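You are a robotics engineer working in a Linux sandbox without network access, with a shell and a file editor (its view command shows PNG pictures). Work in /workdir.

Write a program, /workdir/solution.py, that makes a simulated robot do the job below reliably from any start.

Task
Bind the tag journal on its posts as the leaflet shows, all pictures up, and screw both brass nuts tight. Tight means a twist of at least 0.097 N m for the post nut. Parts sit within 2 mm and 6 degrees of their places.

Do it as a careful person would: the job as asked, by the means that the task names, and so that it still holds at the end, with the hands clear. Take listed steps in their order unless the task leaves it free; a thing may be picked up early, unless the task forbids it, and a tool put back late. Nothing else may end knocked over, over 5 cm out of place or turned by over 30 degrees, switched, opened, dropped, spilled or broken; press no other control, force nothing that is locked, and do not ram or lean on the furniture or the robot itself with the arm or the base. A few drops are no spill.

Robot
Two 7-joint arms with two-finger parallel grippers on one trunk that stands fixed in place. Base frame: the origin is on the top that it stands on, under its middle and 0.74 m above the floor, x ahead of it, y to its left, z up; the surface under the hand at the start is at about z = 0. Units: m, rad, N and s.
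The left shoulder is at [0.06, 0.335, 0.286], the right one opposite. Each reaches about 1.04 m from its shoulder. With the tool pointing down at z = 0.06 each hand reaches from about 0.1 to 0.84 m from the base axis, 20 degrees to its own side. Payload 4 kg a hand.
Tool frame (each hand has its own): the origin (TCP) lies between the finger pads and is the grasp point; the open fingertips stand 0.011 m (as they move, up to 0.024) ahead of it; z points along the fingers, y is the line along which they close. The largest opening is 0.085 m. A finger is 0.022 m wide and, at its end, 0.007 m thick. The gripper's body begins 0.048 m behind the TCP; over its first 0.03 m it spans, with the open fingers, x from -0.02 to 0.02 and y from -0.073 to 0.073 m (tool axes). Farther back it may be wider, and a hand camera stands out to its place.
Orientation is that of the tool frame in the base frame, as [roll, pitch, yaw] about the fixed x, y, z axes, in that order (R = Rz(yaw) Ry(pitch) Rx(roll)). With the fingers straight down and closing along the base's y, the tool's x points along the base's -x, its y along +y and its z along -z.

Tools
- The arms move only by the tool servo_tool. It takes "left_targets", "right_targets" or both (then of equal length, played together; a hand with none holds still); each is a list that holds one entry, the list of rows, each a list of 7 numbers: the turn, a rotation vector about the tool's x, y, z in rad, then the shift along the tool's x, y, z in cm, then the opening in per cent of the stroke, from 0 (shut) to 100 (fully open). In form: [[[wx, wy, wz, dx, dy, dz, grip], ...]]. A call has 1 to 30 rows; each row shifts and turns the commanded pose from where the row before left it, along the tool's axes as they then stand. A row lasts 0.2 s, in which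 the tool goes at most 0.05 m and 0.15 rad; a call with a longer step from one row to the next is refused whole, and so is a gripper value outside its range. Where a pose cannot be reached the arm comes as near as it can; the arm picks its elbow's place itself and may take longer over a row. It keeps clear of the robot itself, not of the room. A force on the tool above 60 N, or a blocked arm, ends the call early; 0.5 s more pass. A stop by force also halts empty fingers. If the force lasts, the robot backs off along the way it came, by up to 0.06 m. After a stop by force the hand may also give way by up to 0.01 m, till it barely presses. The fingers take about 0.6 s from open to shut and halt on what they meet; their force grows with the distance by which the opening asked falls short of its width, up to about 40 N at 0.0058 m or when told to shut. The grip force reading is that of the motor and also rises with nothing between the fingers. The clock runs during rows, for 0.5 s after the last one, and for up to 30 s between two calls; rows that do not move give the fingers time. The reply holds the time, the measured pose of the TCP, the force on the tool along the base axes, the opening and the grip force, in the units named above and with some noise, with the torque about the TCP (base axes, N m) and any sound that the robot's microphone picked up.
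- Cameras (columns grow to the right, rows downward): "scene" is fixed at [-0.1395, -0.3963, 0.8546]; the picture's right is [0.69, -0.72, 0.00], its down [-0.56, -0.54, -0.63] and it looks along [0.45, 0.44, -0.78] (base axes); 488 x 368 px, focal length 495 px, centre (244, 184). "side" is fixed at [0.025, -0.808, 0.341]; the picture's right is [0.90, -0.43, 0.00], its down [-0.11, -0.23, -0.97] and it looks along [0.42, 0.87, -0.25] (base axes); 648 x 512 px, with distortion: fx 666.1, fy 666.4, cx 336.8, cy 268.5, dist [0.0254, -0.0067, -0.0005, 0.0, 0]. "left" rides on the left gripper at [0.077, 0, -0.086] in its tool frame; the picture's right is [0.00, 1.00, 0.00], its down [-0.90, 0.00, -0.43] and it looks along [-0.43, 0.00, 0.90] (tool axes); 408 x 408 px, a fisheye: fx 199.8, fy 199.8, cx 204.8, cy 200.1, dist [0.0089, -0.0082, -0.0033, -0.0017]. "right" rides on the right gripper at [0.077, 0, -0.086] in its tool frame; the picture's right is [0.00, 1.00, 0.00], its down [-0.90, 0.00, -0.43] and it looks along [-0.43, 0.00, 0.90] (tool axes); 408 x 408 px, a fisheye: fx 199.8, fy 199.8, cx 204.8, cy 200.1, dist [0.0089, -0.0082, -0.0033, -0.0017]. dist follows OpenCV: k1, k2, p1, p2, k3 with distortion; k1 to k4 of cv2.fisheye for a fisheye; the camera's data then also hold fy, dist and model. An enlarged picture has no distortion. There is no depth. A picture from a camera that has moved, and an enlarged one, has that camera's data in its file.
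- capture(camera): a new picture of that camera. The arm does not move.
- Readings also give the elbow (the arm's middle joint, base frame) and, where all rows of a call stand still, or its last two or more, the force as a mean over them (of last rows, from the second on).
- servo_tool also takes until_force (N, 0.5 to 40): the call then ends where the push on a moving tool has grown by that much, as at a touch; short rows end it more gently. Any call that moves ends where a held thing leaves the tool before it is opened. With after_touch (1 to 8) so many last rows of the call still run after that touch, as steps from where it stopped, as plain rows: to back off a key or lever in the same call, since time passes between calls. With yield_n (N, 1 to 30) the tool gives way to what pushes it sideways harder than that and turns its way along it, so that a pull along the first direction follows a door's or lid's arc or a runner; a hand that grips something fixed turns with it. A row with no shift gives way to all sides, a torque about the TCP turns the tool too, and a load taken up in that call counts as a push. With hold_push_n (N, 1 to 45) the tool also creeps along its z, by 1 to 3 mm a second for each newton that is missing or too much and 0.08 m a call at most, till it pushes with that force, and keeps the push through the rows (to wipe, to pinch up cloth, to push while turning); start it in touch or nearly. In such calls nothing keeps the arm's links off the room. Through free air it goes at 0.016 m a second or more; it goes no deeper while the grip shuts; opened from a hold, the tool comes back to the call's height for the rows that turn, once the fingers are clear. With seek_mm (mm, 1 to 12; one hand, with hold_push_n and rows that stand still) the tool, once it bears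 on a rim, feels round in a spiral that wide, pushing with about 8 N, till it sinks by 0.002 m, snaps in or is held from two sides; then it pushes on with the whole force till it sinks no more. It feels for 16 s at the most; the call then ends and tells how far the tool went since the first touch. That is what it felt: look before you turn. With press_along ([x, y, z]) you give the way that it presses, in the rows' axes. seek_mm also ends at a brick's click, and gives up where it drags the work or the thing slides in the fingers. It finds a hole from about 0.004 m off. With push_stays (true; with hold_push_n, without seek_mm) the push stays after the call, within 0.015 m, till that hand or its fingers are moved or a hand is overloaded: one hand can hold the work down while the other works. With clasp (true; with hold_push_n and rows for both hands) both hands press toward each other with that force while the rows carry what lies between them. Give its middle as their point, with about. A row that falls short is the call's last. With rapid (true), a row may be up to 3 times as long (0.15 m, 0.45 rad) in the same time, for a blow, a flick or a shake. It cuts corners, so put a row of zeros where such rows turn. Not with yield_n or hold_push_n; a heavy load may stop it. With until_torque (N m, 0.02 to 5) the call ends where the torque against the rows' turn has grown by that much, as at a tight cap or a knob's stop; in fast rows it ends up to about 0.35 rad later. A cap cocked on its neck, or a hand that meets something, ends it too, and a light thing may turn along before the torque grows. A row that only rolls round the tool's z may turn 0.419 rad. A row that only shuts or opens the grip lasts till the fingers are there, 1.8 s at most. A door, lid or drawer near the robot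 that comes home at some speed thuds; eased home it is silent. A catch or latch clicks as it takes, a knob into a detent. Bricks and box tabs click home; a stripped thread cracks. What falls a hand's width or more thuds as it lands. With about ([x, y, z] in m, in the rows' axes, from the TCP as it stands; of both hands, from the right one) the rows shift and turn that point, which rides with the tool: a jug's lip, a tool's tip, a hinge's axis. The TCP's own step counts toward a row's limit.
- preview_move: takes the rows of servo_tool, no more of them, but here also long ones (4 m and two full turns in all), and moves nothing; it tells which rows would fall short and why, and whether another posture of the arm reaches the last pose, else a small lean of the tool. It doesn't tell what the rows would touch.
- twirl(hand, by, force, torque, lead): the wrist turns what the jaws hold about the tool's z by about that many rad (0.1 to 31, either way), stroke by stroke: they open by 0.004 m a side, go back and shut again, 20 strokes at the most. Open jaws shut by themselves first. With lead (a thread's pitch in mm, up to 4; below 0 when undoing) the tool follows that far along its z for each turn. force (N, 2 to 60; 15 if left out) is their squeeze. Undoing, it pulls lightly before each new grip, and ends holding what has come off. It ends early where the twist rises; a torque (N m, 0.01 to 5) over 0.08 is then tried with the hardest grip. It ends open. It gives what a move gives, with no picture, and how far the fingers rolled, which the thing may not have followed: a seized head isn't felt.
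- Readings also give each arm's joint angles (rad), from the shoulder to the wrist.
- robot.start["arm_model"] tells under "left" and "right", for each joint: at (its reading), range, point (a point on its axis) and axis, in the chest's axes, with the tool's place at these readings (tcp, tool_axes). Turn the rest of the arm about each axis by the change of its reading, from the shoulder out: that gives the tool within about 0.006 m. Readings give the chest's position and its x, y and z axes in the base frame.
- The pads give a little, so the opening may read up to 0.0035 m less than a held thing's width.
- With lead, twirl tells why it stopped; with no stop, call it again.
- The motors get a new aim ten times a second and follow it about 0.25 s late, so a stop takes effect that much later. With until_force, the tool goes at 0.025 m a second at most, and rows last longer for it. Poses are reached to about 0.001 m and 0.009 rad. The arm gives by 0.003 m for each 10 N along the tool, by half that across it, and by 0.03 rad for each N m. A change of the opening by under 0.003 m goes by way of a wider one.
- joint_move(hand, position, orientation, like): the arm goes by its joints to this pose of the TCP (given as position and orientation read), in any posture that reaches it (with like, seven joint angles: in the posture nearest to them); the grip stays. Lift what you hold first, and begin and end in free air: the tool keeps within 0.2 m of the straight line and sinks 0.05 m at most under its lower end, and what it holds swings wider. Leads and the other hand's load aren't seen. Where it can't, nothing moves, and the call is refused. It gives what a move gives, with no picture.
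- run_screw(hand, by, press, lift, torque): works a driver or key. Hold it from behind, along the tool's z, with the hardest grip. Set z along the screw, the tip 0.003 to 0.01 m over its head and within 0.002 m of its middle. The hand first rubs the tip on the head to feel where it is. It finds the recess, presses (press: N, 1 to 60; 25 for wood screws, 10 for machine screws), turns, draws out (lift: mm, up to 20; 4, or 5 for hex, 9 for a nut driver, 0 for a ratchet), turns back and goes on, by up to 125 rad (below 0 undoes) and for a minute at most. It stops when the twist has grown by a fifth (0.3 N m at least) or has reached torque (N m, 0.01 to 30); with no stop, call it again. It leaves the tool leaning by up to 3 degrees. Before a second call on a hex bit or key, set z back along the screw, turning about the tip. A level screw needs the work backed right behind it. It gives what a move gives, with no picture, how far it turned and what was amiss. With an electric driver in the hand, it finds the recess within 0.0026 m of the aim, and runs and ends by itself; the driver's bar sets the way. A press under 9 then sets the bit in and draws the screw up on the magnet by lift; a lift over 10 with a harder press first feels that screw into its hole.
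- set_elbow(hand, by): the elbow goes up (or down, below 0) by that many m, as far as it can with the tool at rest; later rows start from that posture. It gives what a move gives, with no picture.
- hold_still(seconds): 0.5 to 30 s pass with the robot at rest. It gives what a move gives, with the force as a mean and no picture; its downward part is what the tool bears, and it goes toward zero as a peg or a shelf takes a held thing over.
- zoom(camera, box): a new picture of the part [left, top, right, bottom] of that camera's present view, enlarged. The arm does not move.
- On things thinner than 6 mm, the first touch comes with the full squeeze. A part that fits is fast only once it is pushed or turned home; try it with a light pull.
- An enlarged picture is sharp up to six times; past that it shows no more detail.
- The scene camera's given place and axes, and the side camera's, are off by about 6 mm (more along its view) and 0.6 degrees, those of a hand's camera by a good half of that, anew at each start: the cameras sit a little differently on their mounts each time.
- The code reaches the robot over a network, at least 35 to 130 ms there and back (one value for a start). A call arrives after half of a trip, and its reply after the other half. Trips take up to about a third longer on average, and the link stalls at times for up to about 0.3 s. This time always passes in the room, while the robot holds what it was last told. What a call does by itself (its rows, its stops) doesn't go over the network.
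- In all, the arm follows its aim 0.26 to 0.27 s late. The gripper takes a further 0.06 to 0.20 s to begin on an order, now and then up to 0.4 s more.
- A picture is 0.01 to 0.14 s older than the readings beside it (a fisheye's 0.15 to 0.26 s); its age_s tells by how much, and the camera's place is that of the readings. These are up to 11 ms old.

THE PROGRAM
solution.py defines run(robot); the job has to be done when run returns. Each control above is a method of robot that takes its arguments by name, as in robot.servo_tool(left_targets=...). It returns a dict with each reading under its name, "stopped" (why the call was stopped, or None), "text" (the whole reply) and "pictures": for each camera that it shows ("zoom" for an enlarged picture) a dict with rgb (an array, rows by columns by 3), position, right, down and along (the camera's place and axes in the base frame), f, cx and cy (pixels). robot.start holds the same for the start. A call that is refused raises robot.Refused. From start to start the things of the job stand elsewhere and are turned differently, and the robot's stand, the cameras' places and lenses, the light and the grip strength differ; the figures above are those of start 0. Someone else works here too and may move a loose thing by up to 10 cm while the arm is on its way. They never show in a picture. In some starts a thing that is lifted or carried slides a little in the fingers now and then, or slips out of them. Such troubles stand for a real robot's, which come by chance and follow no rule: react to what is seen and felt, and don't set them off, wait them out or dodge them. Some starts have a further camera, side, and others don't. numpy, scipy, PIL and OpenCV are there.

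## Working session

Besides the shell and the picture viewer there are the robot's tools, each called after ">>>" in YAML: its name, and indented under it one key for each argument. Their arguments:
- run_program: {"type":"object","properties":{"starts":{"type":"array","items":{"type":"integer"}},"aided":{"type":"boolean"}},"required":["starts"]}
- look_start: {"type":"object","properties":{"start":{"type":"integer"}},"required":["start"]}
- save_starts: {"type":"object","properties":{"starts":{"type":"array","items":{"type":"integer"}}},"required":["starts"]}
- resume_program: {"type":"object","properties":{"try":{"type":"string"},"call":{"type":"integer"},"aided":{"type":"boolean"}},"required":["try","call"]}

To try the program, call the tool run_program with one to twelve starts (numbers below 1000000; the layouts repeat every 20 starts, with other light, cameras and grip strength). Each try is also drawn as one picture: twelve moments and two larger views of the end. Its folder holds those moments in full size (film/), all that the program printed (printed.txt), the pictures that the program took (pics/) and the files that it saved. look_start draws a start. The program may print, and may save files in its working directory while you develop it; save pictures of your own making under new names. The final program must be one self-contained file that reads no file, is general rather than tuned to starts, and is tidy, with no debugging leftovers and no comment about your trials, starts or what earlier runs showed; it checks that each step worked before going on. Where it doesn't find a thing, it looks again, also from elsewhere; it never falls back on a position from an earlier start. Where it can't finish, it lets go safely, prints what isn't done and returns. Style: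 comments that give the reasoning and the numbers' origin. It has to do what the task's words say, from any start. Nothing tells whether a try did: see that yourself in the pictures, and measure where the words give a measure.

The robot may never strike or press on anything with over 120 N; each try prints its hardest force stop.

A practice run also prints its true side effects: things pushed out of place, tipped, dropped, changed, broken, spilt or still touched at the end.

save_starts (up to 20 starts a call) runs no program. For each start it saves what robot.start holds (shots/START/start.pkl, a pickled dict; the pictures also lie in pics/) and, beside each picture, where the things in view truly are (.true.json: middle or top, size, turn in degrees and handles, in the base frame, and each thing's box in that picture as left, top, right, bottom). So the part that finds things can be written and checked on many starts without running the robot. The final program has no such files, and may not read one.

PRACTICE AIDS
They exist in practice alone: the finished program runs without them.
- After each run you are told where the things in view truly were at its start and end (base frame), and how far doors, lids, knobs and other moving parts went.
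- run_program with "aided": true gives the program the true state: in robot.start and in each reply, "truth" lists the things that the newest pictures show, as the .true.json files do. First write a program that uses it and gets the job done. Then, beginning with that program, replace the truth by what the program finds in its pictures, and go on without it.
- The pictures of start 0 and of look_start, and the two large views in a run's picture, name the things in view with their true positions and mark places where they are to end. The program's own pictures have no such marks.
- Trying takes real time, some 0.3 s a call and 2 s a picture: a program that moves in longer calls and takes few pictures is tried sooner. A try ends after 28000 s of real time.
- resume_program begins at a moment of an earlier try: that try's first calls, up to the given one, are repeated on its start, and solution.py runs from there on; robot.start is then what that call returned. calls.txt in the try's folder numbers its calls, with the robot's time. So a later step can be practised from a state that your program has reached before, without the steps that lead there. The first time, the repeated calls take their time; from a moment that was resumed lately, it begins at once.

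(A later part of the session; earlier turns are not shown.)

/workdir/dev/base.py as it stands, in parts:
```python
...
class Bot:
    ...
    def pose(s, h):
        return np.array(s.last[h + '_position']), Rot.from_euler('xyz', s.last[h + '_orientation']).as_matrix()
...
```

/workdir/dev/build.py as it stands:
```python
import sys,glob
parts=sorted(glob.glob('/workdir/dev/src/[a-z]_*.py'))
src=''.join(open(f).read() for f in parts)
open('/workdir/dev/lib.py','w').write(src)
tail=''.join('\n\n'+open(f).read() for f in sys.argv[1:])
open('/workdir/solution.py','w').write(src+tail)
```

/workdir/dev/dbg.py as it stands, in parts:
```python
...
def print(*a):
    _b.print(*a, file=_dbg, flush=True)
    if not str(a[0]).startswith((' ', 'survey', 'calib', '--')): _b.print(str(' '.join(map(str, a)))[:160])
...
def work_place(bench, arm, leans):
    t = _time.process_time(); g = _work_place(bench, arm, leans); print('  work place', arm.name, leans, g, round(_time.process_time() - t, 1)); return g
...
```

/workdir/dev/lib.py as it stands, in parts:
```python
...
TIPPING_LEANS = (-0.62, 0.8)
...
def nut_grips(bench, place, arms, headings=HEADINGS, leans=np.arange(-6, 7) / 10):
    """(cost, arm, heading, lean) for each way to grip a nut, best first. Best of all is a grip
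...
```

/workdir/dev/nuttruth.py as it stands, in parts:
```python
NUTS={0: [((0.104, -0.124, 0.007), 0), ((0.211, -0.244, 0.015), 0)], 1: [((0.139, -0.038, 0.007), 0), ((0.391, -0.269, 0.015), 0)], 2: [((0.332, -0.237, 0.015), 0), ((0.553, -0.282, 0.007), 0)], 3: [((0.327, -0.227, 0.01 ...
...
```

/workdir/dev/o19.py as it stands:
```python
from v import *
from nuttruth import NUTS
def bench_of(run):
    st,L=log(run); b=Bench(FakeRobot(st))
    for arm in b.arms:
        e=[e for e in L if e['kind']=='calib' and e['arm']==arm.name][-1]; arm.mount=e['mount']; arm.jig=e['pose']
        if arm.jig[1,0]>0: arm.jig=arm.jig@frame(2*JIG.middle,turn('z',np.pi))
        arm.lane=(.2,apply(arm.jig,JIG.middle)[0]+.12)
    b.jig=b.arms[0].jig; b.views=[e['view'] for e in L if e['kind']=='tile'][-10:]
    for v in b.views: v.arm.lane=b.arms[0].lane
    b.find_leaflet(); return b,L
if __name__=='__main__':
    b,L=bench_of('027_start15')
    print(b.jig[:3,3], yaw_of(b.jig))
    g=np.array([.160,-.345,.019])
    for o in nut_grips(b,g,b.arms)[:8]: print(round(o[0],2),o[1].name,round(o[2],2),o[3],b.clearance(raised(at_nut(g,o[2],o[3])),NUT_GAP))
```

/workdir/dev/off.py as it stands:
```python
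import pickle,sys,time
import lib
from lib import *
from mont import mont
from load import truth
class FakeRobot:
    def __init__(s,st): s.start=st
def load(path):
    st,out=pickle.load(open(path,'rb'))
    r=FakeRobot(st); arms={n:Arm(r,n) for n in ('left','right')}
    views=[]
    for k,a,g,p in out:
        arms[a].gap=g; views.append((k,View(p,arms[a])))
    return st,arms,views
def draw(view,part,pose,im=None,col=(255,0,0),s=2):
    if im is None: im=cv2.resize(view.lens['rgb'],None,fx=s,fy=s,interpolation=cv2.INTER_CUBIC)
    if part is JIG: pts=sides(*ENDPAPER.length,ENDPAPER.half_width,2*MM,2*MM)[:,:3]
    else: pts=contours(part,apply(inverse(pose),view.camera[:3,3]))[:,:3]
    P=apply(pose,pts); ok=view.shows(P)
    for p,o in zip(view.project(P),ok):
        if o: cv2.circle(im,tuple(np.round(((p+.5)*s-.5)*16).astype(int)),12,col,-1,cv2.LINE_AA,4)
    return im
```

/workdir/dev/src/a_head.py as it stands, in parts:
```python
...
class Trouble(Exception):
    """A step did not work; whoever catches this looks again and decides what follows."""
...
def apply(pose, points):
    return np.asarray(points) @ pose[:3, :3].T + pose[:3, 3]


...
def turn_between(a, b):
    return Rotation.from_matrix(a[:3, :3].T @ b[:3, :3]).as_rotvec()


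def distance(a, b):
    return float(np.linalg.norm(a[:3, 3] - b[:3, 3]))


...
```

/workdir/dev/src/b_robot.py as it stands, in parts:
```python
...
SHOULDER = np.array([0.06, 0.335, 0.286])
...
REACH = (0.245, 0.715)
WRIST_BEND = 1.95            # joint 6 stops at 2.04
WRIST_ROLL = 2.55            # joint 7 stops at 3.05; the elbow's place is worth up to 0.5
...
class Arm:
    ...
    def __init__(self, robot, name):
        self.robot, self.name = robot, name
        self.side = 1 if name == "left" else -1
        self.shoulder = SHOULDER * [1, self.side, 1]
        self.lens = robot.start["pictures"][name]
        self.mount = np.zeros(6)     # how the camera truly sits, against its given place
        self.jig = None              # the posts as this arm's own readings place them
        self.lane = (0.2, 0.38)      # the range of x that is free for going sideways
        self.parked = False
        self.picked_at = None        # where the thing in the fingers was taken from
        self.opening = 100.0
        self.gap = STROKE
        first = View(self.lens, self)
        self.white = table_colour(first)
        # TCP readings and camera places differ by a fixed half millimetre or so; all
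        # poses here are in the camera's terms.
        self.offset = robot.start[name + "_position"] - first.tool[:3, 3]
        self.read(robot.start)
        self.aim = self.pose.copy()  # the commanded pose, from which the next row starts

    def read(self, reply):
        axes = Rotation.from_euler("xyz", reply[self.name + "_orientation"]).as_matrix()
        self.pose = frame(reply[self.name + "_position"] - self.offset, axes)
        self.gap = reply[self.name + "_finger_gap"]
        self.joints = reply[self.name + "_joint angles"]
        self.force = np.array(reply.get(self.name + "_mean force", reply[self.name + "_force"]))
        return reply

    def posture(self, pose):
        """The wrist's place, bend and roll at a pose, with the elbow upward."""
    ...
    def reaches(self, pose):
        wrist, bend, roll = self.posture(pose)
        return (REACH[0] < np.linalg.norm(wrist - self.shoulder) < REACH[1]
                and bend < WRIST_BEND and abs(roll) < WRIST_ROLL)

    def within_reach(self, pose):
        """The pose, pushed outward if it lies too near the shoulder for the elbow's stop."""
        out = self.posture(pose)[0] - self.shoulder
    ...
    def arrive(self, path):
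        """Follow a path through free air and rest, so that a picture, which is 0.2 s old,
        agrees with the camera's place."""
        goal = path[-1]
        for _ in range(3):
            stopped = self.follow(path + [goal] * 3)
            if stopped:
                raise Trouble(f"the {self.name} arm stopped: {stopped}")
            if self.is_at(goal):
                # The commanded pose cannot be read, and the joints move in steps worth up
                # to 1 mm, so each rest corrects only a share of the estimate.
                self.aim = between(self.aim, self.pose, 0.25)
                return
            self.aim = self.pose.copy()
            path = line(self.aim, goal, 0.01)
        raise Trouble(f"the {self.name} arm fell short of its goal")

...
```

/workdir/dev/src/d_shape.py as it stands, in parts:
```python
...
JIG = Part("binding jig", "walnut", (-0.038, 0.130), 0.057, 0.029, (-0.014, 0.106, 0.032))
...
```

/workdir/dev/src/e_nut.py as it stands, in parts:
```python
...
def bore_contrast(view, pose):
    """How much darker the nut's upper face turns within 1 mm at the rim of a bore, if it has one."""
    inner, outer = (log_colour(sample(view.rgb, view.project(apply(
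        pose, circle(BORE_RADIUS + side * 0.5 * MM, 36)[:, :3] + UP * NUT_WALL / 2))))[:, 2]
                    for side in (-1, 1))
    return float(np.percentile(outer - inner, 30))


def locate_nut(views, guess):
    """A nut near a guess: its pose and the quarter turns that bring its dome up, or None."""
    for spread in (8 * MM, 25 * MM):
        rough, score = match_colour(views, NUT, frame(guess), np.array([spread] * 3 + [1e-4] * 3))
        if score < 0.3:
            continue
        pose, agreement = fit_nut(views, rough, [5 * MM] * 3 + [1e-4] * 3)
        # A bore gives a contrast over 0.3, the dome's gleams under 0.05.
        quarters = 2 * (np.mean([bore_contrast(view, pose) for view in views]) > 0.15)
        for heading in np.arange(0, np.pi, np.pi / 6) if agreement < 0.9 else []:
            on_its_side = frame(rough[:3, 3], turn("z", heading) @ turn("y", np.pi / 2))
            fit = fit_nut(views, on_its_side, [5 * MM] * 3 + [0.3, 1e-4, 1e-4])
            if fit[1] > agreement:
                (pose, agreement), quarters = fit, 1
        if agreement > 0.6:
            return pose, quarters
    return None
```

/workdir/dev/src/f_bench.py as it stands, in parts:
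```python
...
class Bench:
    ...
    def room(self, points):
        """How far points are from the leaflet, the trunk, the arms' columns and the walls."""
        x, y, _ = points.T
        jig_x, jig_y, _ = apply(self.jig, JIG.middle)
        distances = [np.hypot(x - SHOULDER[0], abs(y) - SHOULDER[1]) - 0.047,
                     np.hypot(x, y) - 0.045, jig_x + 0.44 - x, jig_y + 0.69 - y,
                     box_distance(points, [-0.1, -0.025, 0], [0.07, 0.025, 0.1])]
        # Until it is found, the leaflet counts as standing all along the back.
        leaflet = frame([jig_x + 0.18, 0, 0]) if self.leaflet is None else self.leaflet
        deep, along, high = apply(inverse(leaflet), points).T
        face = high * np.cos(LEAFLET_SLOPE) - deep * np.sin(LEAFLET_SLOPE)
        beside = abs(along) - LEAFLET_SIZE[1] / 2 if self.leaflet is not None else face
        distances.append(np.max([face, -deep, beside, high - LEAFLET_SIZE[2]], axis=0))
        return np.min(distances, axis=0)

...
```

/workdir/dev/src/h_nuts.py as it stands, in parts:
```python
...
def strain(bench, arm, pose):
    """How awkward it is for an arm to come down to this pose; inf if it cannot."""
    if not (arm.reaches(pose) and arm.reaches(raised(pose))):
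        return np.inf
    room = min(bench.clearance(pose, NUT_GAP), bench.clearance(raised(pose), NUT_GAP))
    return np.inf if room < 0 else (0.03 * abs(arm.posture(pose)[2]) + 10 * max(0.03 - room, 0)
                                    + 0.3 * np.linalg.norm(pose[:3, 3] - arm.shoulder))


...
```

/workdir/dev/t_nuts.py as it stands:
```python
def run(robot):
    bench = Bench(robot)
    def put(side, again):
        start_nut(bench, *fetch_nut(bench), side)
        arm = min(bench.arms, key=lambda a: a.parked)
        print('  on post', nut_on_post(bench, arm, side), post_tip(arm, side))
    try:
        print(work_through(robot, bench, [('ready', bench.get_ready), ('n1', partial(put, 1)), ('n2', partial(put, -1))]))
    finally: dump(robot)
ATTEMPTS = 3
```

View /workdir/runs/027_start15/film.png

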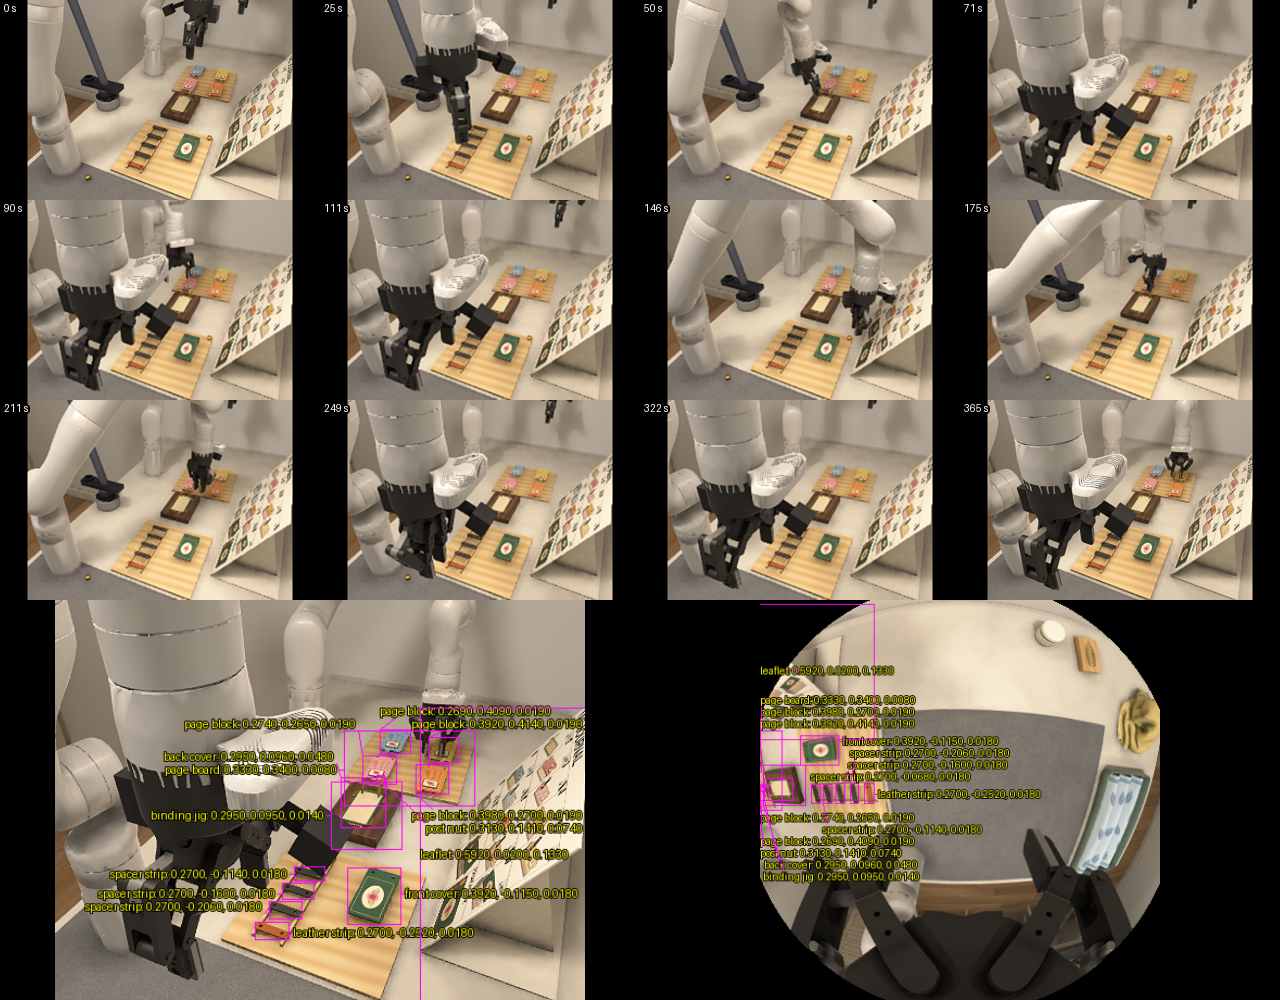

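```bash
cd /workdir/dev; python3 - <<'E'
import re
def sub(f,a,b,c=1):
    s=open(f).read(); assert a in s,(f,a); open(f,'w').write(s.replace(a,b,c))
sub('src/e_nut.py',"quarters = 2 * (np.mean([bore_contrast(view, pose) for view in views]) > 0.15)","quarters = 2 if np.mean([bore_contrast(view, pose) for view in views]) > 0.15 else 0")
sub('src/f_bench.py',"""        x, y, _ = points.T
        jig_x, jig_y, _ = apply(self.jig, JIG.middle)
        distances = [np.hypot(x - SHOULDER[0], abs(y) - SHOULDER[1]) - 0.047,
""","""        x, y, z = points.T
        jig_x, jig_y, _ = apply(self.jig, JIG.middle)
        column = 0.047 + 0.2 * np.maximum(z - 0.2, 0)    # it widens into shoulder and upper arm
        distances = [np.hypot(x - SHOULDER[0], abs(y) - SHOULDER[1]) - column,
""")
sub('src/b_robot.py',"""        self.parked = False
        self.picked_at""","""        self.barred = []             # poses that it has fallen short of
        self.parked = False
        self.picked_at""")
sub('src/b_robot.py',"""                and bend < WRIST_BEND and abs(roll) < WRIST_ROLL)
""","""                and bend < WRIST_BEND and abs(roll) < WRIST_ROLL
                and not any(distance(pose, other) < 0.06
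                            and np.linalg.norm(turn_between(pose, other)) < 0.15 for other in self.barred))
""")
sub('src/b_robot.py',"""        raise Trouble(f"the {self.name} arm fell short of its goal")""","""        self.barred.append(goal)
        raise Trouble(f"the {self.name} arm fell short of its goal")""")
E
python3 - <<'E'
import sys; sys.path.insert(0,'/workdir/dev')
import os; os.chdir('/workdir/dev'); os.system('python3 build.py dbg.py t_nuts.py')
from o19 import *
for run,s in (('027_start4',4),('027_start14',14),('027_start15',15),('027_start8',8)):
    b,L=bench_of(run)
    for c,tilt in NUTS[s]:
        o=nut_grips(b,np.array(c),b.arms)[0]; print(s,c,tilt,round(o[0],2),o[1].name,round(o[2],2),o[3])
    for arm in b.arms:
        print('   ',arm.name,work_place(b,arm,(0,0,*TIPPING_LEANS)),work_place(b,arm,(0,-.5)))
E
for s in 4 14; do tail -n 8 ../runs/027_start$s/debug.txt | cut -c1-200; done
```

```text
4 (0.199, -0.359, 0.015) 0 1.42 left 0.52 -0.1
4 (0.38, -0.114, 0.007) 180 0.24 right 2.09 0.0
    right (array([ 0.26  , -0.47  ,  0.0074]), np.float64(0.5235987755982978)) (array([ 0.26  , -0.47  ,  0.0074]), np.float64(-0.5235987755982996))
    left (array([0.29  , 0.46  , 0.0074]), np.float64(-0.5235987755982996)) (array([0.29  , 0.43  , 0.0074]), np.float64(0.5235987755982978))
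14 (0.17, -0.184, 0.007) 180 0.18 left -1.57 0.0
14 (0.215, -0.131, 0.015) 0 0.11 right 1.05 0.0
    right (array([ 0.26  , -0.47  ,  0.0074]), np.float64(0.5235987755982978)) (array([ 0.26  , -0.47  ,  0.0074]), np.float64(-0.5235987755982996))
    left (array([ 0.35  , -0.11  ,  0.0074]), np.float64(-1.570796326794897)) (array([ 0.35  , -0.11  ,  0.0074]), np.float64(-1.0471975511965983))
15 (0.157, -0.345, 0.01) 0 1.62 right -0.0 -0.5
15 (0.449, -0.041, 0.015) 0 0.17 right 0.52 0.0
    right (array([ 0.26  , -0.47  ,  0.0074]), np.float64(0.5235987755982978)) (array([ 0.26  , -0.47  ,  0.0074]), np.float64(-0.5235987755982996))
    left (array([0.5   , 0.46  , 0.0074]), np.float64(1.0471975511965965)) (array([0.5   , 0.43  , 0.0074]), np.float64(0.5235987755982978))
8 (0.318, -0.469, 0.01) 0 0.12 right -0.52 0.0
8 (0.49, -0.392, 0.007) 180 0.16 right -0.0 0.0
    right (array([ 0.26  , -0.47  ,  0.0074]), np.float64(0.5235987755982978)) (array([ 0.26  , -0.47  ,  0.0074]), np.float64(-0.5235987755982996))
    left (array([0.29  , 0.46  , 0.0074]), np.float64(-0.5235987755982996)) (array([0.29  , 0.43  , 0.0074]), np.float64(0.5235987755982978))
calibrate right 7 0.97 [-1.0, -2.1, -1.9, -1.0, 1.5, 0.4] [294.9, -50.5, 29.4] rpy [0.0, 0.0, 90.1]
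calibrate left 7 0.98 [-0.3, 1.3, -2.9, -0.1, 5.0, -5.3] [295.3, -51.3, 28.8] rpy [0.0, 0.0, 90.1]
survey () leaflet [504.6, 71.5, -0.0] rpy [0.0, 0.0, 2.8]
  nut#24 right guess [384.2, -114.4, 19.0] -> ([380.2, -113.6, 8.0], 2, [0.0, 0.0, 1.0]) [1.0] [0.72, 0.57]
    right [('until_force', 2)] stop=10 (right hand): TOUCH at [313.4, 241.2, 96.5] aim-err [0.9, -0.5, 0.0] goal [312.5, 241.7, 93.4] F [-0.2  0.1  1. ] gap 0.0149
    right [('hold_push_n', 3)] stop=None at [315.9, 240.5, 96.4] aim-err [0.2, 0.4, -0.1] goal [315.6, 240.1, 96.5] F [-0.1  3.7  2.6] gap 0.0149
    right [] stop=None at [315.5, 239.2, 94.7] aim-err [-0.4, -1.3, -1.7] goal [315.9, 240.5, 96.4] F [-0.01  0.35  0.46] gap 0.0254
    gap asked 0.0249 got 0.0254 F [-0.01  0.35  0.46] at [315.5, 239.2, 94.7] aim-err [-0.4, -1.3, -1.7]
    right [] stop=None at [315.5, 239.6, 115.8] aim-err [-0.4, -0.9, -2.2] goal [315.9, 240.5, 118.0] F [0.13 0.03 0.04] gap 0.0254
  nut#24 right guess [313.4, 241.6, 72.1] -> ([313.9, 240.5, 73.6], 0, [-0.0, 0.0, 1.0]) [0.93] [-0.06, -0.12]
  on post [0.31388583 0.24049713 0.07355478] [0.31342458 0.24162576 0.07008714]
  nut#26 left guess [181.0, -183.8, 19.0] -> ([169.8, -184.6, 8.4], 2, [0.0, -0.0, 1.0]) [0.95] [0.93, 0.38]
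```

```bash
cd /workdir/dev; cat > ed.py <<'E'
def sub(f,a,b,c=1):
    f='/workdir/dev/'+f
    s=open(f).read(); assert a in s,(f,a); open(f,'w').write(s.replace(a,b,c))
E
python3 - <<'E'
from ed import *
sub('src/h_nuts.py',"""    return np.inf if room < 0 else (0.03 * abs(arm.posture(pose)[2]) + 10 * max(0.03 - room, 0)
                                    + 0.3 * np.linalg.norm(pose[:3, 3] - arm.shoulder))
""","""    wrist, _, roll = arm.posture(pose)
    stretch = abs(np.linalg.norm(wrist - arm.shoulder) - np.mean(REACH))
    return np.inf if room < 0 else 0.03 * abs(roll) + 10 * max(0.03 - room, 0) + 0.3 * stretch
""")
import os; os.system('python3 build.py dbg.py t_nuts.py')
from o19 import *
for run,s in (('027_start4',4),('027_start14',14),('027_start15',15),('027_start8',8)):
    b,L=bench_of(run)
    for c,tilt in NUTS[s]:
        o=nut_grips(b,np.array(c),b.arms)[0]; print(s,c,tilt,round(o[0],2),o[1].name,round(o[2],2),o[3])
    for arm in b.arms:
        print('   ',arm.name,work_place(b,arm,(0,0,*TIPPING_LEANS)),work_place(b,arm,(0,-.5)))
E
```

```text
4 (0.199, -0.359, 0.015) 0 1.26 left 0.52 -0.1
4 (0.38, -0.114, 0.007) 180 0.1 left -1.05 0.0
    right (array([ 0.5   , -0.5   ,  0.0074]), np.float64(-1.0471975511965983)) (array([ 0.35  , -0.5   ,  0.0074]), np.float64(-0.5235987755982996))
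    left (array([0.53  , 0.43  , 0.0074]), np.float64(1.0471975511965965)) (array([0.35  , 0.49  , 0.0074]), np.float64(0.5235987755982978))
14 (0.17, -0.184, 0.007) 180 0.02 left -1.57 0.0
14 (0.215, -0.131, 0.015) 0 0.01 left -1.05 0.0
    right (array([ 0.5   , -0.5   ,  0.0074]), np.float64(-1.0471975511965983)) (array([ 0.35  , -0.5   ,  0.0074]), np.float64(-0.5235987755982996))
    left (array([ 0.35  , -0.11  ,  0.0074]), np.float64(-1.570796326794897)) (array([ 0.35  , -0.11  ,  0.0074]), np.float64(-1.0471975511965983))
15 (0.157, -0.345, 0.01) 0 1.6 right -0.0 -0.5
15 (0.449, -0.041, 0.015) 0 0.01 right 0.52 0.0
    right (array([ 0.5   , -0.5   ,  0.0074]), np.float64(-1.0471975511965983)) (array([ 0.35  , -0.5   ,  0.0074]), np.float64(-0.5235987755982996))
    left (array([0.53  , 0.43  , 0.0074]), np.float64(1.0471975511965965)) (array([0.5   , 0.49  , 0.0074]), np.float64(0.5235987755982978))
8 (0.318, -0.469, 0.01) 0 0.06 right -0.52 0.0
8 (0.49, -0.392, 0.007) 180 0.02 right -0.0 0.0
    right (array([ 0.5   , -0.5   ,  0.0074]), np.float64(-1.0471975511965983)) (array([ 0.35  , -0.5   ,  0.0074]), np.float64(-0.5235987755982996))
    left (array([0.53  , 0.43  , 0.0074]), np.float64(1.0471975511965965)) (array([0.35  , 0.49  , 0.0074]), np.float64(0.5235987755982978))
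```

>>> run_program:
  starts: [4,8,14,15]

```text
start 4: the program ran to its end; ended at 399 s after 153 calls; force stops 0; side effects: none; picture: runs/028_start4/film.png
truly, at the start (base frame, m): page block middle [0.26, 0.157, 0.019], turned -88.0 degrees; spacer strip middle [0.268, -0.176, 0.018], turned -90.0 degrees; page block middle [0.38, 0.306, 0.019], turned -88.0 degrees; spacer strip middle [0.268, -0.222, 0.018], turned -90.0 degrees; page block middle [0.256, 0.301, 0.019], turned -88.0 degrees; spacer strip middle [0.268, -0.268, 0.018], turned -90.0 degrees; page block middle [0.384, 0.162, 0.019], turned -88.0 degrees; spacer strip middle [0.268, -0.314, 0.018], turned -90.0 degrees; front cover middle [0.39, -0.223, 0.018], turned -90.0 degrees; leather strip middle [0.268, -0.36, 0.018], turned -90.0 degrees; post nut middle [0.199, -0.359, 0.015], turned -2.0 degrees; post nut middle [0.38, -0.114, 0.007], turned -72.0 degrees; leaflet middle [0.601, 0.077, 0.133], turned -87.0 degrees; back cover middle [0.295, -0.005, 0.048], turned -90.0 degrees; spacer board middle [0.328, -0.268, 0.008], turned -90.0 degrees; page board middle [0.32, 0.232, 0.008], turned -88.0 degrees
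truly, at the end (base frame, m): page block middle [0.26, 0.157, 0.019], turned -88.0 degrees; spacer strip middle [0.268, -0.176, 0.018], turned -90.0 degrees; page block middle [0.38, 0.306, 0.019], turned -88.0 degrees; spacer strip middle [0.268, -0.222, 0.018], turned -90.0 degrees; page block middle [0.256, 0.301, 0.019], turned -88.0 degrees; spacer strip middle [0.268, -0.268, 0.018], turned -90.0 degrees; page block middle [0.384, 0.162, 0.019], turned -88.0 degrees; spacer strip middle [0.268, -0.314, 0.018], turned -90.0 degrees; front cover middle [0.39, -0.223, 0.018], turned -90.0 degrees; leather strip middle [0.268, -0.36, 0.018], turned -90.0 degrees; post nut middle [0.277, 0.041, 0.074], turned -176.0 degrees; post nut middle [0.314, 0.041, 0.074], turned 120.0 degrees; back cover middle [0.296, -0.005, 0.048], turned -90.0 degrees; binding jig middle [0.295, -0.005, 0.014], turned -90.0 degrees; page board middle [0.32, 0.232, 0.008], turned -88.0 degrees; leaflet middle [0.601, 0.077, 0.133], turned -87.0 degrees
[]

start 8: the program ran to its end; ended at 403 s after 170 calls; force stops 0; side effects: none; picture: runs/028_start8/film.png
truly, at the start (base frame, m): page block middle [0.266, 0.175, 0.019], turned -89.0 degrees; spacer strip middle [0.27, -0.168, 0.018], turned -90.0 degrees; page block middle [0.389, 0.32, 0.019], turned -89.0 degrees; spacer strip middle [0.27, -0.214, 0.018], turned -90.0 degrees; page block middle [0.265, 0.319, 0.019], turned -89.0 degrees; spacer strip middle [0.27, -0.26, 0.018], turned -90.0 degrees; page block middle [0.39, 0.176, 0.019], turned -89.0 degrees; spacer strip middle [0.27, -0.306, 0.018], turned -90.0 degrees; front cover middle [0.392, -0.215, 0.018], turned -90.0 degrees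; leather strip middle [0.27, -0.352, 0.018], turned -90.0 degrees; post nut middle [0.49, -0.392, 0.007], turned 138.0 degrees; post nut middle [0.318, -0.469, 0.01], turned -34.0 degrees; spacer board middle [0.33, -0.26, 0.008], turned -90.0 degrees; back cover middle [0.295, -0.005, 0.048], turned -90.0 degrees; leaflet middle [0.594, 0.054, 0.133], turned -89.0 degrees; binding jig middle [0.295, -0.005, 0.014], turned -90.0 degrees
truly, at the end (base frame, m): page block middle [0.266, 0.175, 0.019], turned -89.0 degrees; spacer strip middle [0.27, -0.168, 0.018], turned -90.0 degrees; page block middle [0.393, 0.329, 0.019], turned -85.0 degrees; spacer strip middle [0.27, -0.214, 0.018], turned -90.0 degrees; page block middle [0.265, 0.319, 0.019], turned -89.0 degrees; spacer strip middle [0.27, -0.26, 0.018], turned -90.0 degrees; page block middle [0.39, 0.176, 0.019], turned -89.0 degrees; spacer strip middle [0.27, -0.306, 0.018], turned -90.0 degrees; front cover middle [0.392, -0.215, 0.018], turned -90.0 degrees; leather strip middle [0.27, -0.352, 0.018], turned -90.0 degrees; post nut middle [0.492, -0.459, 0.007], turned -147.0 degrees; post nut middle [0.314, 0.042, 0.074], turned -60.0 degrees; fabric ink pot middle [0.65, -0.765, 0.028], turned -100.0 degrees; spacer board middle [0.33, -0.26, 0.008], turned -90.0 degrees; printing block middle [0.63, -0.875, 0.013], turned -82.0 degrees; page board middle [0.327, 0.248, 0.008], turned -89.0 degrees
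Trouble (n2): the fingers missed
Trouble (n2): the fingers missed
Trouble (n2): the fingers missed
['n2']

start 14: the program ran to its end; ended at 327 s after 131 calls; force stops 0; side effects: none; picture: runs/028_start14/film.png
truly, at the start (base frame, m): page block middle [0.27, 0.363, 0.019], turned -92.0 degrees; spacer strip middle [0.27, 0.032, 0.018], turned -90.0 degrees; page block middle [0.398, 0.503, 0.019], turned -92.0 degrees; spacer strip middle [0.27, -0.014, 0.018], turned -90.0 degrees; page block middle [0.274, 0.507, 0.019], turned -92.0 degrees; spacer strip middle [0.27, -0.06, 0.018], turned -90.0 degrees; page block middle [0.394, 0.359, 0.019], turned -92.0 degrees; spacer strip middle [0.27, -0.106, 0.018], turned -90.0 degrees; front cover middle [0.392, -0.015, 0.018], turned -90.0 degrees; leather strip middle [0.27, -0.152, 0.018], turned -90.0 degrees; post nut middle [0.215, -0.131, 0.015], turned 84.0 degrees; post nut middle [0.17, -0.184, 0.007], turned -22.0 degrees; spacer board middle [0.33, -0.06, 0.008], turned -90.0 degrees; page board middle [0.334, 0.433, 0.008], turned -92.0 degrees; back cover middle [0.295, 0.195, 0.048], turned -90.0 degrees; leaflet middle [0.592, 0.174, 0.133], turned -93.0 degrees
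truly, at the end (base frame, m): page block middle [0.27, 0.363, 0.019], turned -92.0 degrees; spacer strip middle [0.27, 0.032, 0.018], turned -90.0 degrees; page block middle [0.398, 0.503, 0.019], turned -92.0 degrees; spacer strip middle [0.27, -0.014, 0.018], turned -90.0 degrees; page block middle [0.274, 0.507, 0.019], turned -92.0 degrees; spacer strip middle [0.27, -0.06, 0.018], turned -90.0 degrees; page block middle [0.394, 0.359, 0.019], turned -92.0 degrees; spacer strip middle [0.27, -0.106, 0.018], turned -90.0 degrees; front cover middle [0.392, -0.015, 0.018], turned -90.0 degrees; leather strip middle [0.27, -0.152, 0.018], turned -90.0 degrees; post nut middle [0.316, 0.241, 0.074], turned 29.0 degrees; post nut middle [0.279, 0.241, 0.074], turned -38.0 degrees; back cover middle [0.296, 0.195, 0.048], turned -91.0 degrees; binding jig middle [0.296, 0.196, 0.014], turned -91.0 degrees; page board middle [0.334, 0.433, 0.008], turned -92.0 degrees; leaflet middle [0.592, 0.174, 0.133], turned -93.0 degrees
[]

start 15: the program ran to its end; ended at 312 s after 120 calls; force stops 0; side effects: none; picture: runs/028_start15/film.png
truly, at the start (base frame, m): page block middle [0.274, 0.265, 0.019], turned -88.0 degrees; spacer strip middle [0.27, -0.068, 0.018], turned -90.0 degrees; page block middle [0.392, 0.414, 0.019], turned -88.0 degrees; spacer strip middle [0.27, -0.114, 0.018], turned -90.0 degrees; page block middle [0.269, 0.409, 0.019], turned -88.0 degrees; spacer strip middle [0.27, -0.16, 0.018], turned -90.0 degrees; page block middle [0.398, 0.27, 0.019], turned -88.0 degrees; spacer strip middle [0.27, -0.206, 0.018], turned -90.0 degrees; front cover middle [0.392, -0.115, 0.018], turned -90.0 degrees;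 leather strip middle [0.27, -0.252, 0.018], turned -90.0 degrees; post nut middle [0.157, -0.345, 0.01], turned 176.0 degrees; post nut middle [0.449, -0.041, 0.015], turned -85.0 degrees; leaflet middle [0.592, 0.02, 0.133], turned -92.0 degrees; back cover middle [0.295, 0.095, 0.048], turned -90.0 degrees; spacer board middle [0.33, -0.16, 0.008], turned -90.0 degrees; binding jig middle [0.295, 0.095, 0.014], turned -90.0 degrees
truly, at the end (base frame, m): page block middle [0.274, 0.265, 0.019], turned -88.0 degrees; spacer strip middle [0.27, -0.068, 0.018], turned -90.0 degrees; page block middle [0.392, 0.414, 0.019], turned -88.0 degrees; spacer strip middle [0.27, -0.114, 0.018], turned -90.0 degrees; page block middle [0.269, 0.409, 0.019], turned -88.0 degrees; spacer strip middle [0.27, -0.16, 0.018], turned -90.0 degrees; page block middle [0.398, 0.27, 0.019], turned -88.0 degrees; spacer strip middle [0.27, -0.206, 0.018], turned -90.0 degrees; front cover middle [0.392, -0.115, 0.018], turned -90.0 degrees; leather strip middle [0.27, -0.252, 0.018], turned -90.0 degrees; post nut middle [0.276, 0.143, 0.074], turned 5.0 degrees; post nut middle [0.313, 0.142, 0.074], turned -141.0 degrees; back cover middle [0.294, 0.096, 0.049], turned -90.0 degrees; binding jig middle [0.295, 0.095, 0.014], turned -90.0 degrees; page board middle [0.333, 0.34, 0.008], turned -88.0 degrees; spacer board middle [0.33, -0.16, 0.008], turned -90.0 degrees
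[]
```

```bash
cd /workdir/runs; for s in 8; do echo == $s; grep -v '^calib' 028_start$s/debug.txt | cut -c1-200 | tail -n 44; done; for s in 4 14; do echo == $s; grep  'nut#\|work' 028_start$s/debug.txt | cut -c1-200; done
```

```text
== 8
  jig#26 score 0.88 d [-1.1, -1.7, 0.0] rpy [0.0, -0.0, -0.4]
  heldnut#26 q=1.00 [313.5, 40.9, 90.7] d [-0.2, 0.3, -0.2]
    right [('until_force', 2)] stop=9 (right hand): TOUCH at [313.4, 40.4, 96.4] aim-err [-0.3, -0.1, 0.0] goal [313.7, 40.4, 94.3] F [ 0.2  0.7 -0.6] gap 0.0147
    right [('hold_push_n', 3)] stop=None at [314.3, 41.3, 95.9] aim-err [1.5, 0.7, -0.5] goal [312.9, 40.6, 96.4] F [-0.2 -0.3  2.4] gap 0.0147
    gap asked 0.0247 got 0.0249 F [ 0.31 -0.46  0.61] at [314.4, 41.2, 95.0] aim-err [0.1, -0.1, -0.9]
  nut#27 right guess [313.7, 40.6, 71.7] -> ([314.3, 41.3, 74.2], 0, [0.0, 0.0, 1.0]) [0.95] [-0.05, -0.26]
  on post [0.31434233 0.04131972 0.07418375] [0.31371489 0.04056603 0.06969515]
    right [] stop=None at [381.6, -481.7, 339.2] aim-err [1.6, -1.7, -0.8] goal [380.0, -480.0, 340.0] F [-0.17  0.   -0.27] gap 0.027
    left [] stop=None at [409.7, 244.5, 119.1] aim-err [-1.5, -1.0, 1.1] goal [411.2, 245.5, 118.0] F [ 0.1  -0.06  0.02] gap 0.0268
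  nut#29 left guess [411.2, 295.5, 19.0] -> ([414.9, 294.5, 29.3], 1, [-0.0, 1.0, 0.0]) [0.33, 0.3, 0.53, 0.48, 0.67, 0.59, 0.34] [-0.08, -0.09]
  work place left (0, np.float64(0.0), -0.62, 0.8) (array([0.53  , 0.43  , 0.0074]), np.float64(1.0471975511965965)) 1.3
    left [('until_force', 3)] stop=None at [414.8, 294.9, 51.3] aim-err [-0.1, 0.4, -0.0] goal [414.9, 294.5, 51.3] F [ 0.2 -0.1  0.1] gap 0.0268
    gap asked 0.0000 got 0.0 F [-0.02  0.08  0.15] at [414.7, 294.9, 51.3] aim-err [-0.2, 0.4, -0.6]
    gap asked 0.0268 got 0.0268 F [0.19 0.08 0.09] at [414.7, 294.9, 51.3] aim-err [-0.2, 0.4, -0.6]
Trouble (n2): the fingers missed
    left [] stop=None at [367.3, 570.4, 249.9] aim-err [2.0, 0.4, -0.1] goal [365.3, 570.0, 250.0] F [-0.02  0.23 -0.1 ] gap 0.0852
    right [] stop=None at [369.4, 150.1, 247.8] aim-err [4.2, 0.1, -2.2] goal [365.3, 150.0, 250.0] F [ 0.11  0.17 -0.04] gap 0.0848
survey (1,) leaflet [496.8, 50.8, -0.0] rpy [0.0, -0.0, 1.3]
  nut#41 left guess [369.3, 278.4, 19.0] -> ([371.5, 279.8, 19.1], 1, [0.6, 0.8, 0.0]) [0.35, 0.55, 0.59, 0.6, 0.54, 0.57, 0.53] [-0.18, -0.82]
  work place left (0, np.float64(0.0), -0.62, 0.8) (array([0.53  , 0.43  , 0.0074]), np.float64(1.0471975511965965)) 1.5
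    left [('until_force', 3)] stop=7 (left hand): TOUCH at [371.3, 279.4, 43.3] aim-err [-0.2, -0.4, -0.0] goal [371.5, 279.8, 41.1] F [-0.8  0.3  0.9] gap 0.0274
    gap asked 0.0000 got 0.0 F [0.1  0.   0.13] at [371.6, 279.4, 44.4] aim-err [0.1, -0.4, 0.5]
    gap asked 0.0268 got 0.0267 F [0.04 0.05 0.16] at [371.6, 279.4, 44.4] aim-err [0.1, -0.4, 0.5]
Trouble (n2): the fingers missed
    right [] stop=None at [363.4, 51.0, 248.3] aim-err [-1.8, 1.0, -1.7] goal [365.3, 50.0, 250.0] F [-0.27 -0.02  0.16] gap 0.0848
    right [] stop=None at [367.3, -209.8, 249.9] aim-err [2.1, 0.2, -0.1] goal [365.3, -210.0, 250.0] F [ 0.   -0.18  0.08] gap 0.0848
survey (2,) leaflet [496.8, 50.8, -0.0] rpy [0.0, -0.0, 1.3]
  nut#53 right guess [489.5, -385.5, 19.0] -> ([490.6, -392.7, 7.5], 2, [0.0, 0.0, 1.0]) [0.98] [0.97, 1.32]
  work place right (0, np.float64(0.0), -0.62, 0.8) (array([ 0.5   , -0.5   ,  0.0074]), np.float64(-1.0471975511965983)) 1.6
    right [('until_force', 3)] stop=None at [491.4, -392.1, 30.4] aim-err [0.8, 0.6, 1.0] goal [490.6, -392.7, 29.5] F [ 0.4 -0.3  0. ] gap 0.0273
    gap asked 0.0000 got 0.0147 F [-0.07 -0.04  0.02] at [491.5, -392.1, 30.5] aim-err [0.9, 0.6, 0.4]
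    picked t=342.9 grip force 43.2
    right [('until_force', 3)] stop=14 (right hand): TOUCH at [500.7, -500.5, 30.4] aim-err [0.7, -0.5, -0.0] goal [500.0, -500.0, 18.0] F [-0.3  0.7  0.8] gap 0.0147
    gap asked 0.0247 got 0.0247 F [0.06 0.2  0.32] at [499.6, -500.2, 30.4] aim-err [-0.4, -0.2, -0.0]
    right [('until_force', 3)] stop=None at [507.2, -511.7, 26.4] aim-err [-0.0, 0.1, -0.5] goal [507.3, -511.8, 27.0] F [-0.1 -0.2  0.4] gap 0.0268
    gap asked 0.0000 got 0.0146 F [-0.19 -0.1   0.11] at [507.3, -511.6, 28.0] aim-err [-0.1, 0.4, 0.6]
    picked t=373.5 grip force 42.8
    right [('until_force', 2)] stop=12 (right hand): TOUCH at [491.4, -484.3, 25.9] aim-err [-0.1, 0.1, 0.0] goal [491.5, -484.4, 19.5] F [-0.9  0.4  0.8] gap 0.0146
    gap asked 0.0246 got 0.0241 F [ 0.33  0.07 -0.09] at [491.4, -484.3, 25.8] aim-err [-0.1, 0.1, -0.1]
    right [('until_force', 3)] stop=None at [507.5, -512.2, 26.5] aim-err [0.3, -0.4, -0.4] goal [507.3, -511.8, 27.0] F [ 0.6 -0.5 -0.5] gap 0.0268
    gap asked 0.0000 got 0.0002 F [-0.17 -0.26  0.13] at [507.4, -512.8, 27.4] aim-err [-0.0, -0.8, 0.0]
    gap asked 0.0268 got 0.0267 F [-0.08  0.15  0.22] at [507.4, -512.8, 27.3] aim-err [-0.0, -0.8, -0.1]
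Trouble (n2): the fingers missed
['n2']
== 4
  nut#24 left guess [382.8, -115.9, 19.0] -> ([380.9, -114.6, 7.5], 2, [0.0, -0.0, 1.0]) [0.99] [0.71, 0.49]
  work place left (0, np.float64(0.0), -0.62, 0.8) (array([0.53  , 0.43  , 0.0074]), np.float64(1.0471975511965965)) 1.3
  nut#26 left guess [531.0, 429.6, 7.6] -> ([531.5, 428.6, 6.4], 0, [0.0, -0.0, 1.0]) [0.95] [0.01, -0.06]
  heldnut#28 q=1.00 [313.9, 39.8, 89.0] d [-0.1, -0.2, -0.3]
  nut#29 left guess [313.9, 40.7, 70.8] -> ([314.2, 40.0, 73.9], 1, [1.0, -0.0, 0.0]) [0.74, 0.8, 0.54, 0.51, 0.53, 0.47, 0.56] [-0.05, -0.06]
  nut#31 left guess [203.5, -360.2, 19.0] -> ([198.5, -359.6, 12.2], 0, [-0.0, 0.0, 1.0]) [0.95] [-0.17, -0.15]
  work place left (0, np.float64(-0.1)) (array([0.44  , 0.07  , 0.0074]), np.float64(-0.5235987755982996)) 1.4
  nut#33 left guess [438.7, 71.4, 4.0] -> ([439.2, 71.9, 5.0], 0, [0.0, 0.0, 1.0]) [0.94] [-0.13, 0.02]
  heldnut#35 q=0.97 [277.1, 40.9, 88.7] d [-0.2, 0.1, 0.0]
  nut#36 left guess [276.9, 40.7, 70.8] -> ([277.7, 40.6, 71.9], 0, [0.0, 0.0, 1.0]) [0.79, 0.7, 0.54, 0.54, 0.58, 0.56, 0.48] [-0.1, 0.04]
== 14
  nut#21 left guess [220.7, -131.7, 19.0] -> ([215.5, -131.6, 14.3], 0, [0.0, -0.0, 1.0]) [0.97] [-0.13, -0.03]
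  heldnut#23 q=1.00 [314.7, 240.1, 89.6] d [-0.0, 0.3, -0.5]
  nut#24 left guess [313.6, 240.6, 70.9] -> ([314.6, 240.3, 73.0], 0, [-0.0, 0.0, 1.0]) [0.7, 0.53, 0.52, 0.68, 0.61, 0.49, 0.4] [-0.06, 0.0]
  nut#26 left guess [182.7, -183.7, 19.0] -> ([169.9, -183.8, 5.8], 2, [0.0, 0.0, 1.0]) [0.99] [0.04, 0.27]
  work place left (0, np.float64(0.0), -0.62, 0.8) (array([ 0.35  , -0.11  ,  0.0074]), np.float64(-1.570796326794897)) 1.0
  nut#28 left guess [350.7, -109.6, 13.8] -> ([351.5, -106.6, 13.1], 0, [0.0, -0.0, 1.0]) [0.99] [-0.19, -0.1]
  heldnut#30 q=0.97 [277.4, 240.8, 87.3] d [0.1, 0.1, 0.2]
  nut#31 left guess [276.6, 240.6, 70.9] -> ([279.1, 240.9, 72.6], 0, [0.0, 0.0, 1.0]) [0.86, 0.53, 0.72, 0.66, 0.53, 0.61, 0.53] [-0.06, 0.07]
```

```bash
cd /workdir/dev; python3 v.py 028_start14 26 27 28 29 24 25; cp v1.png v2.png; python3 v.py 028_start4 29 30 31 32 33 34; ls ../runs/028_start8/film
```

```text
00_0s.png
01_25s.png
02_55s.png
03_81s.png
04_107s.png
05_133s.png
06_169s.png
07_200s.png
08_242s.png
09_287s.png
10_355s.png
11_403s.png
```

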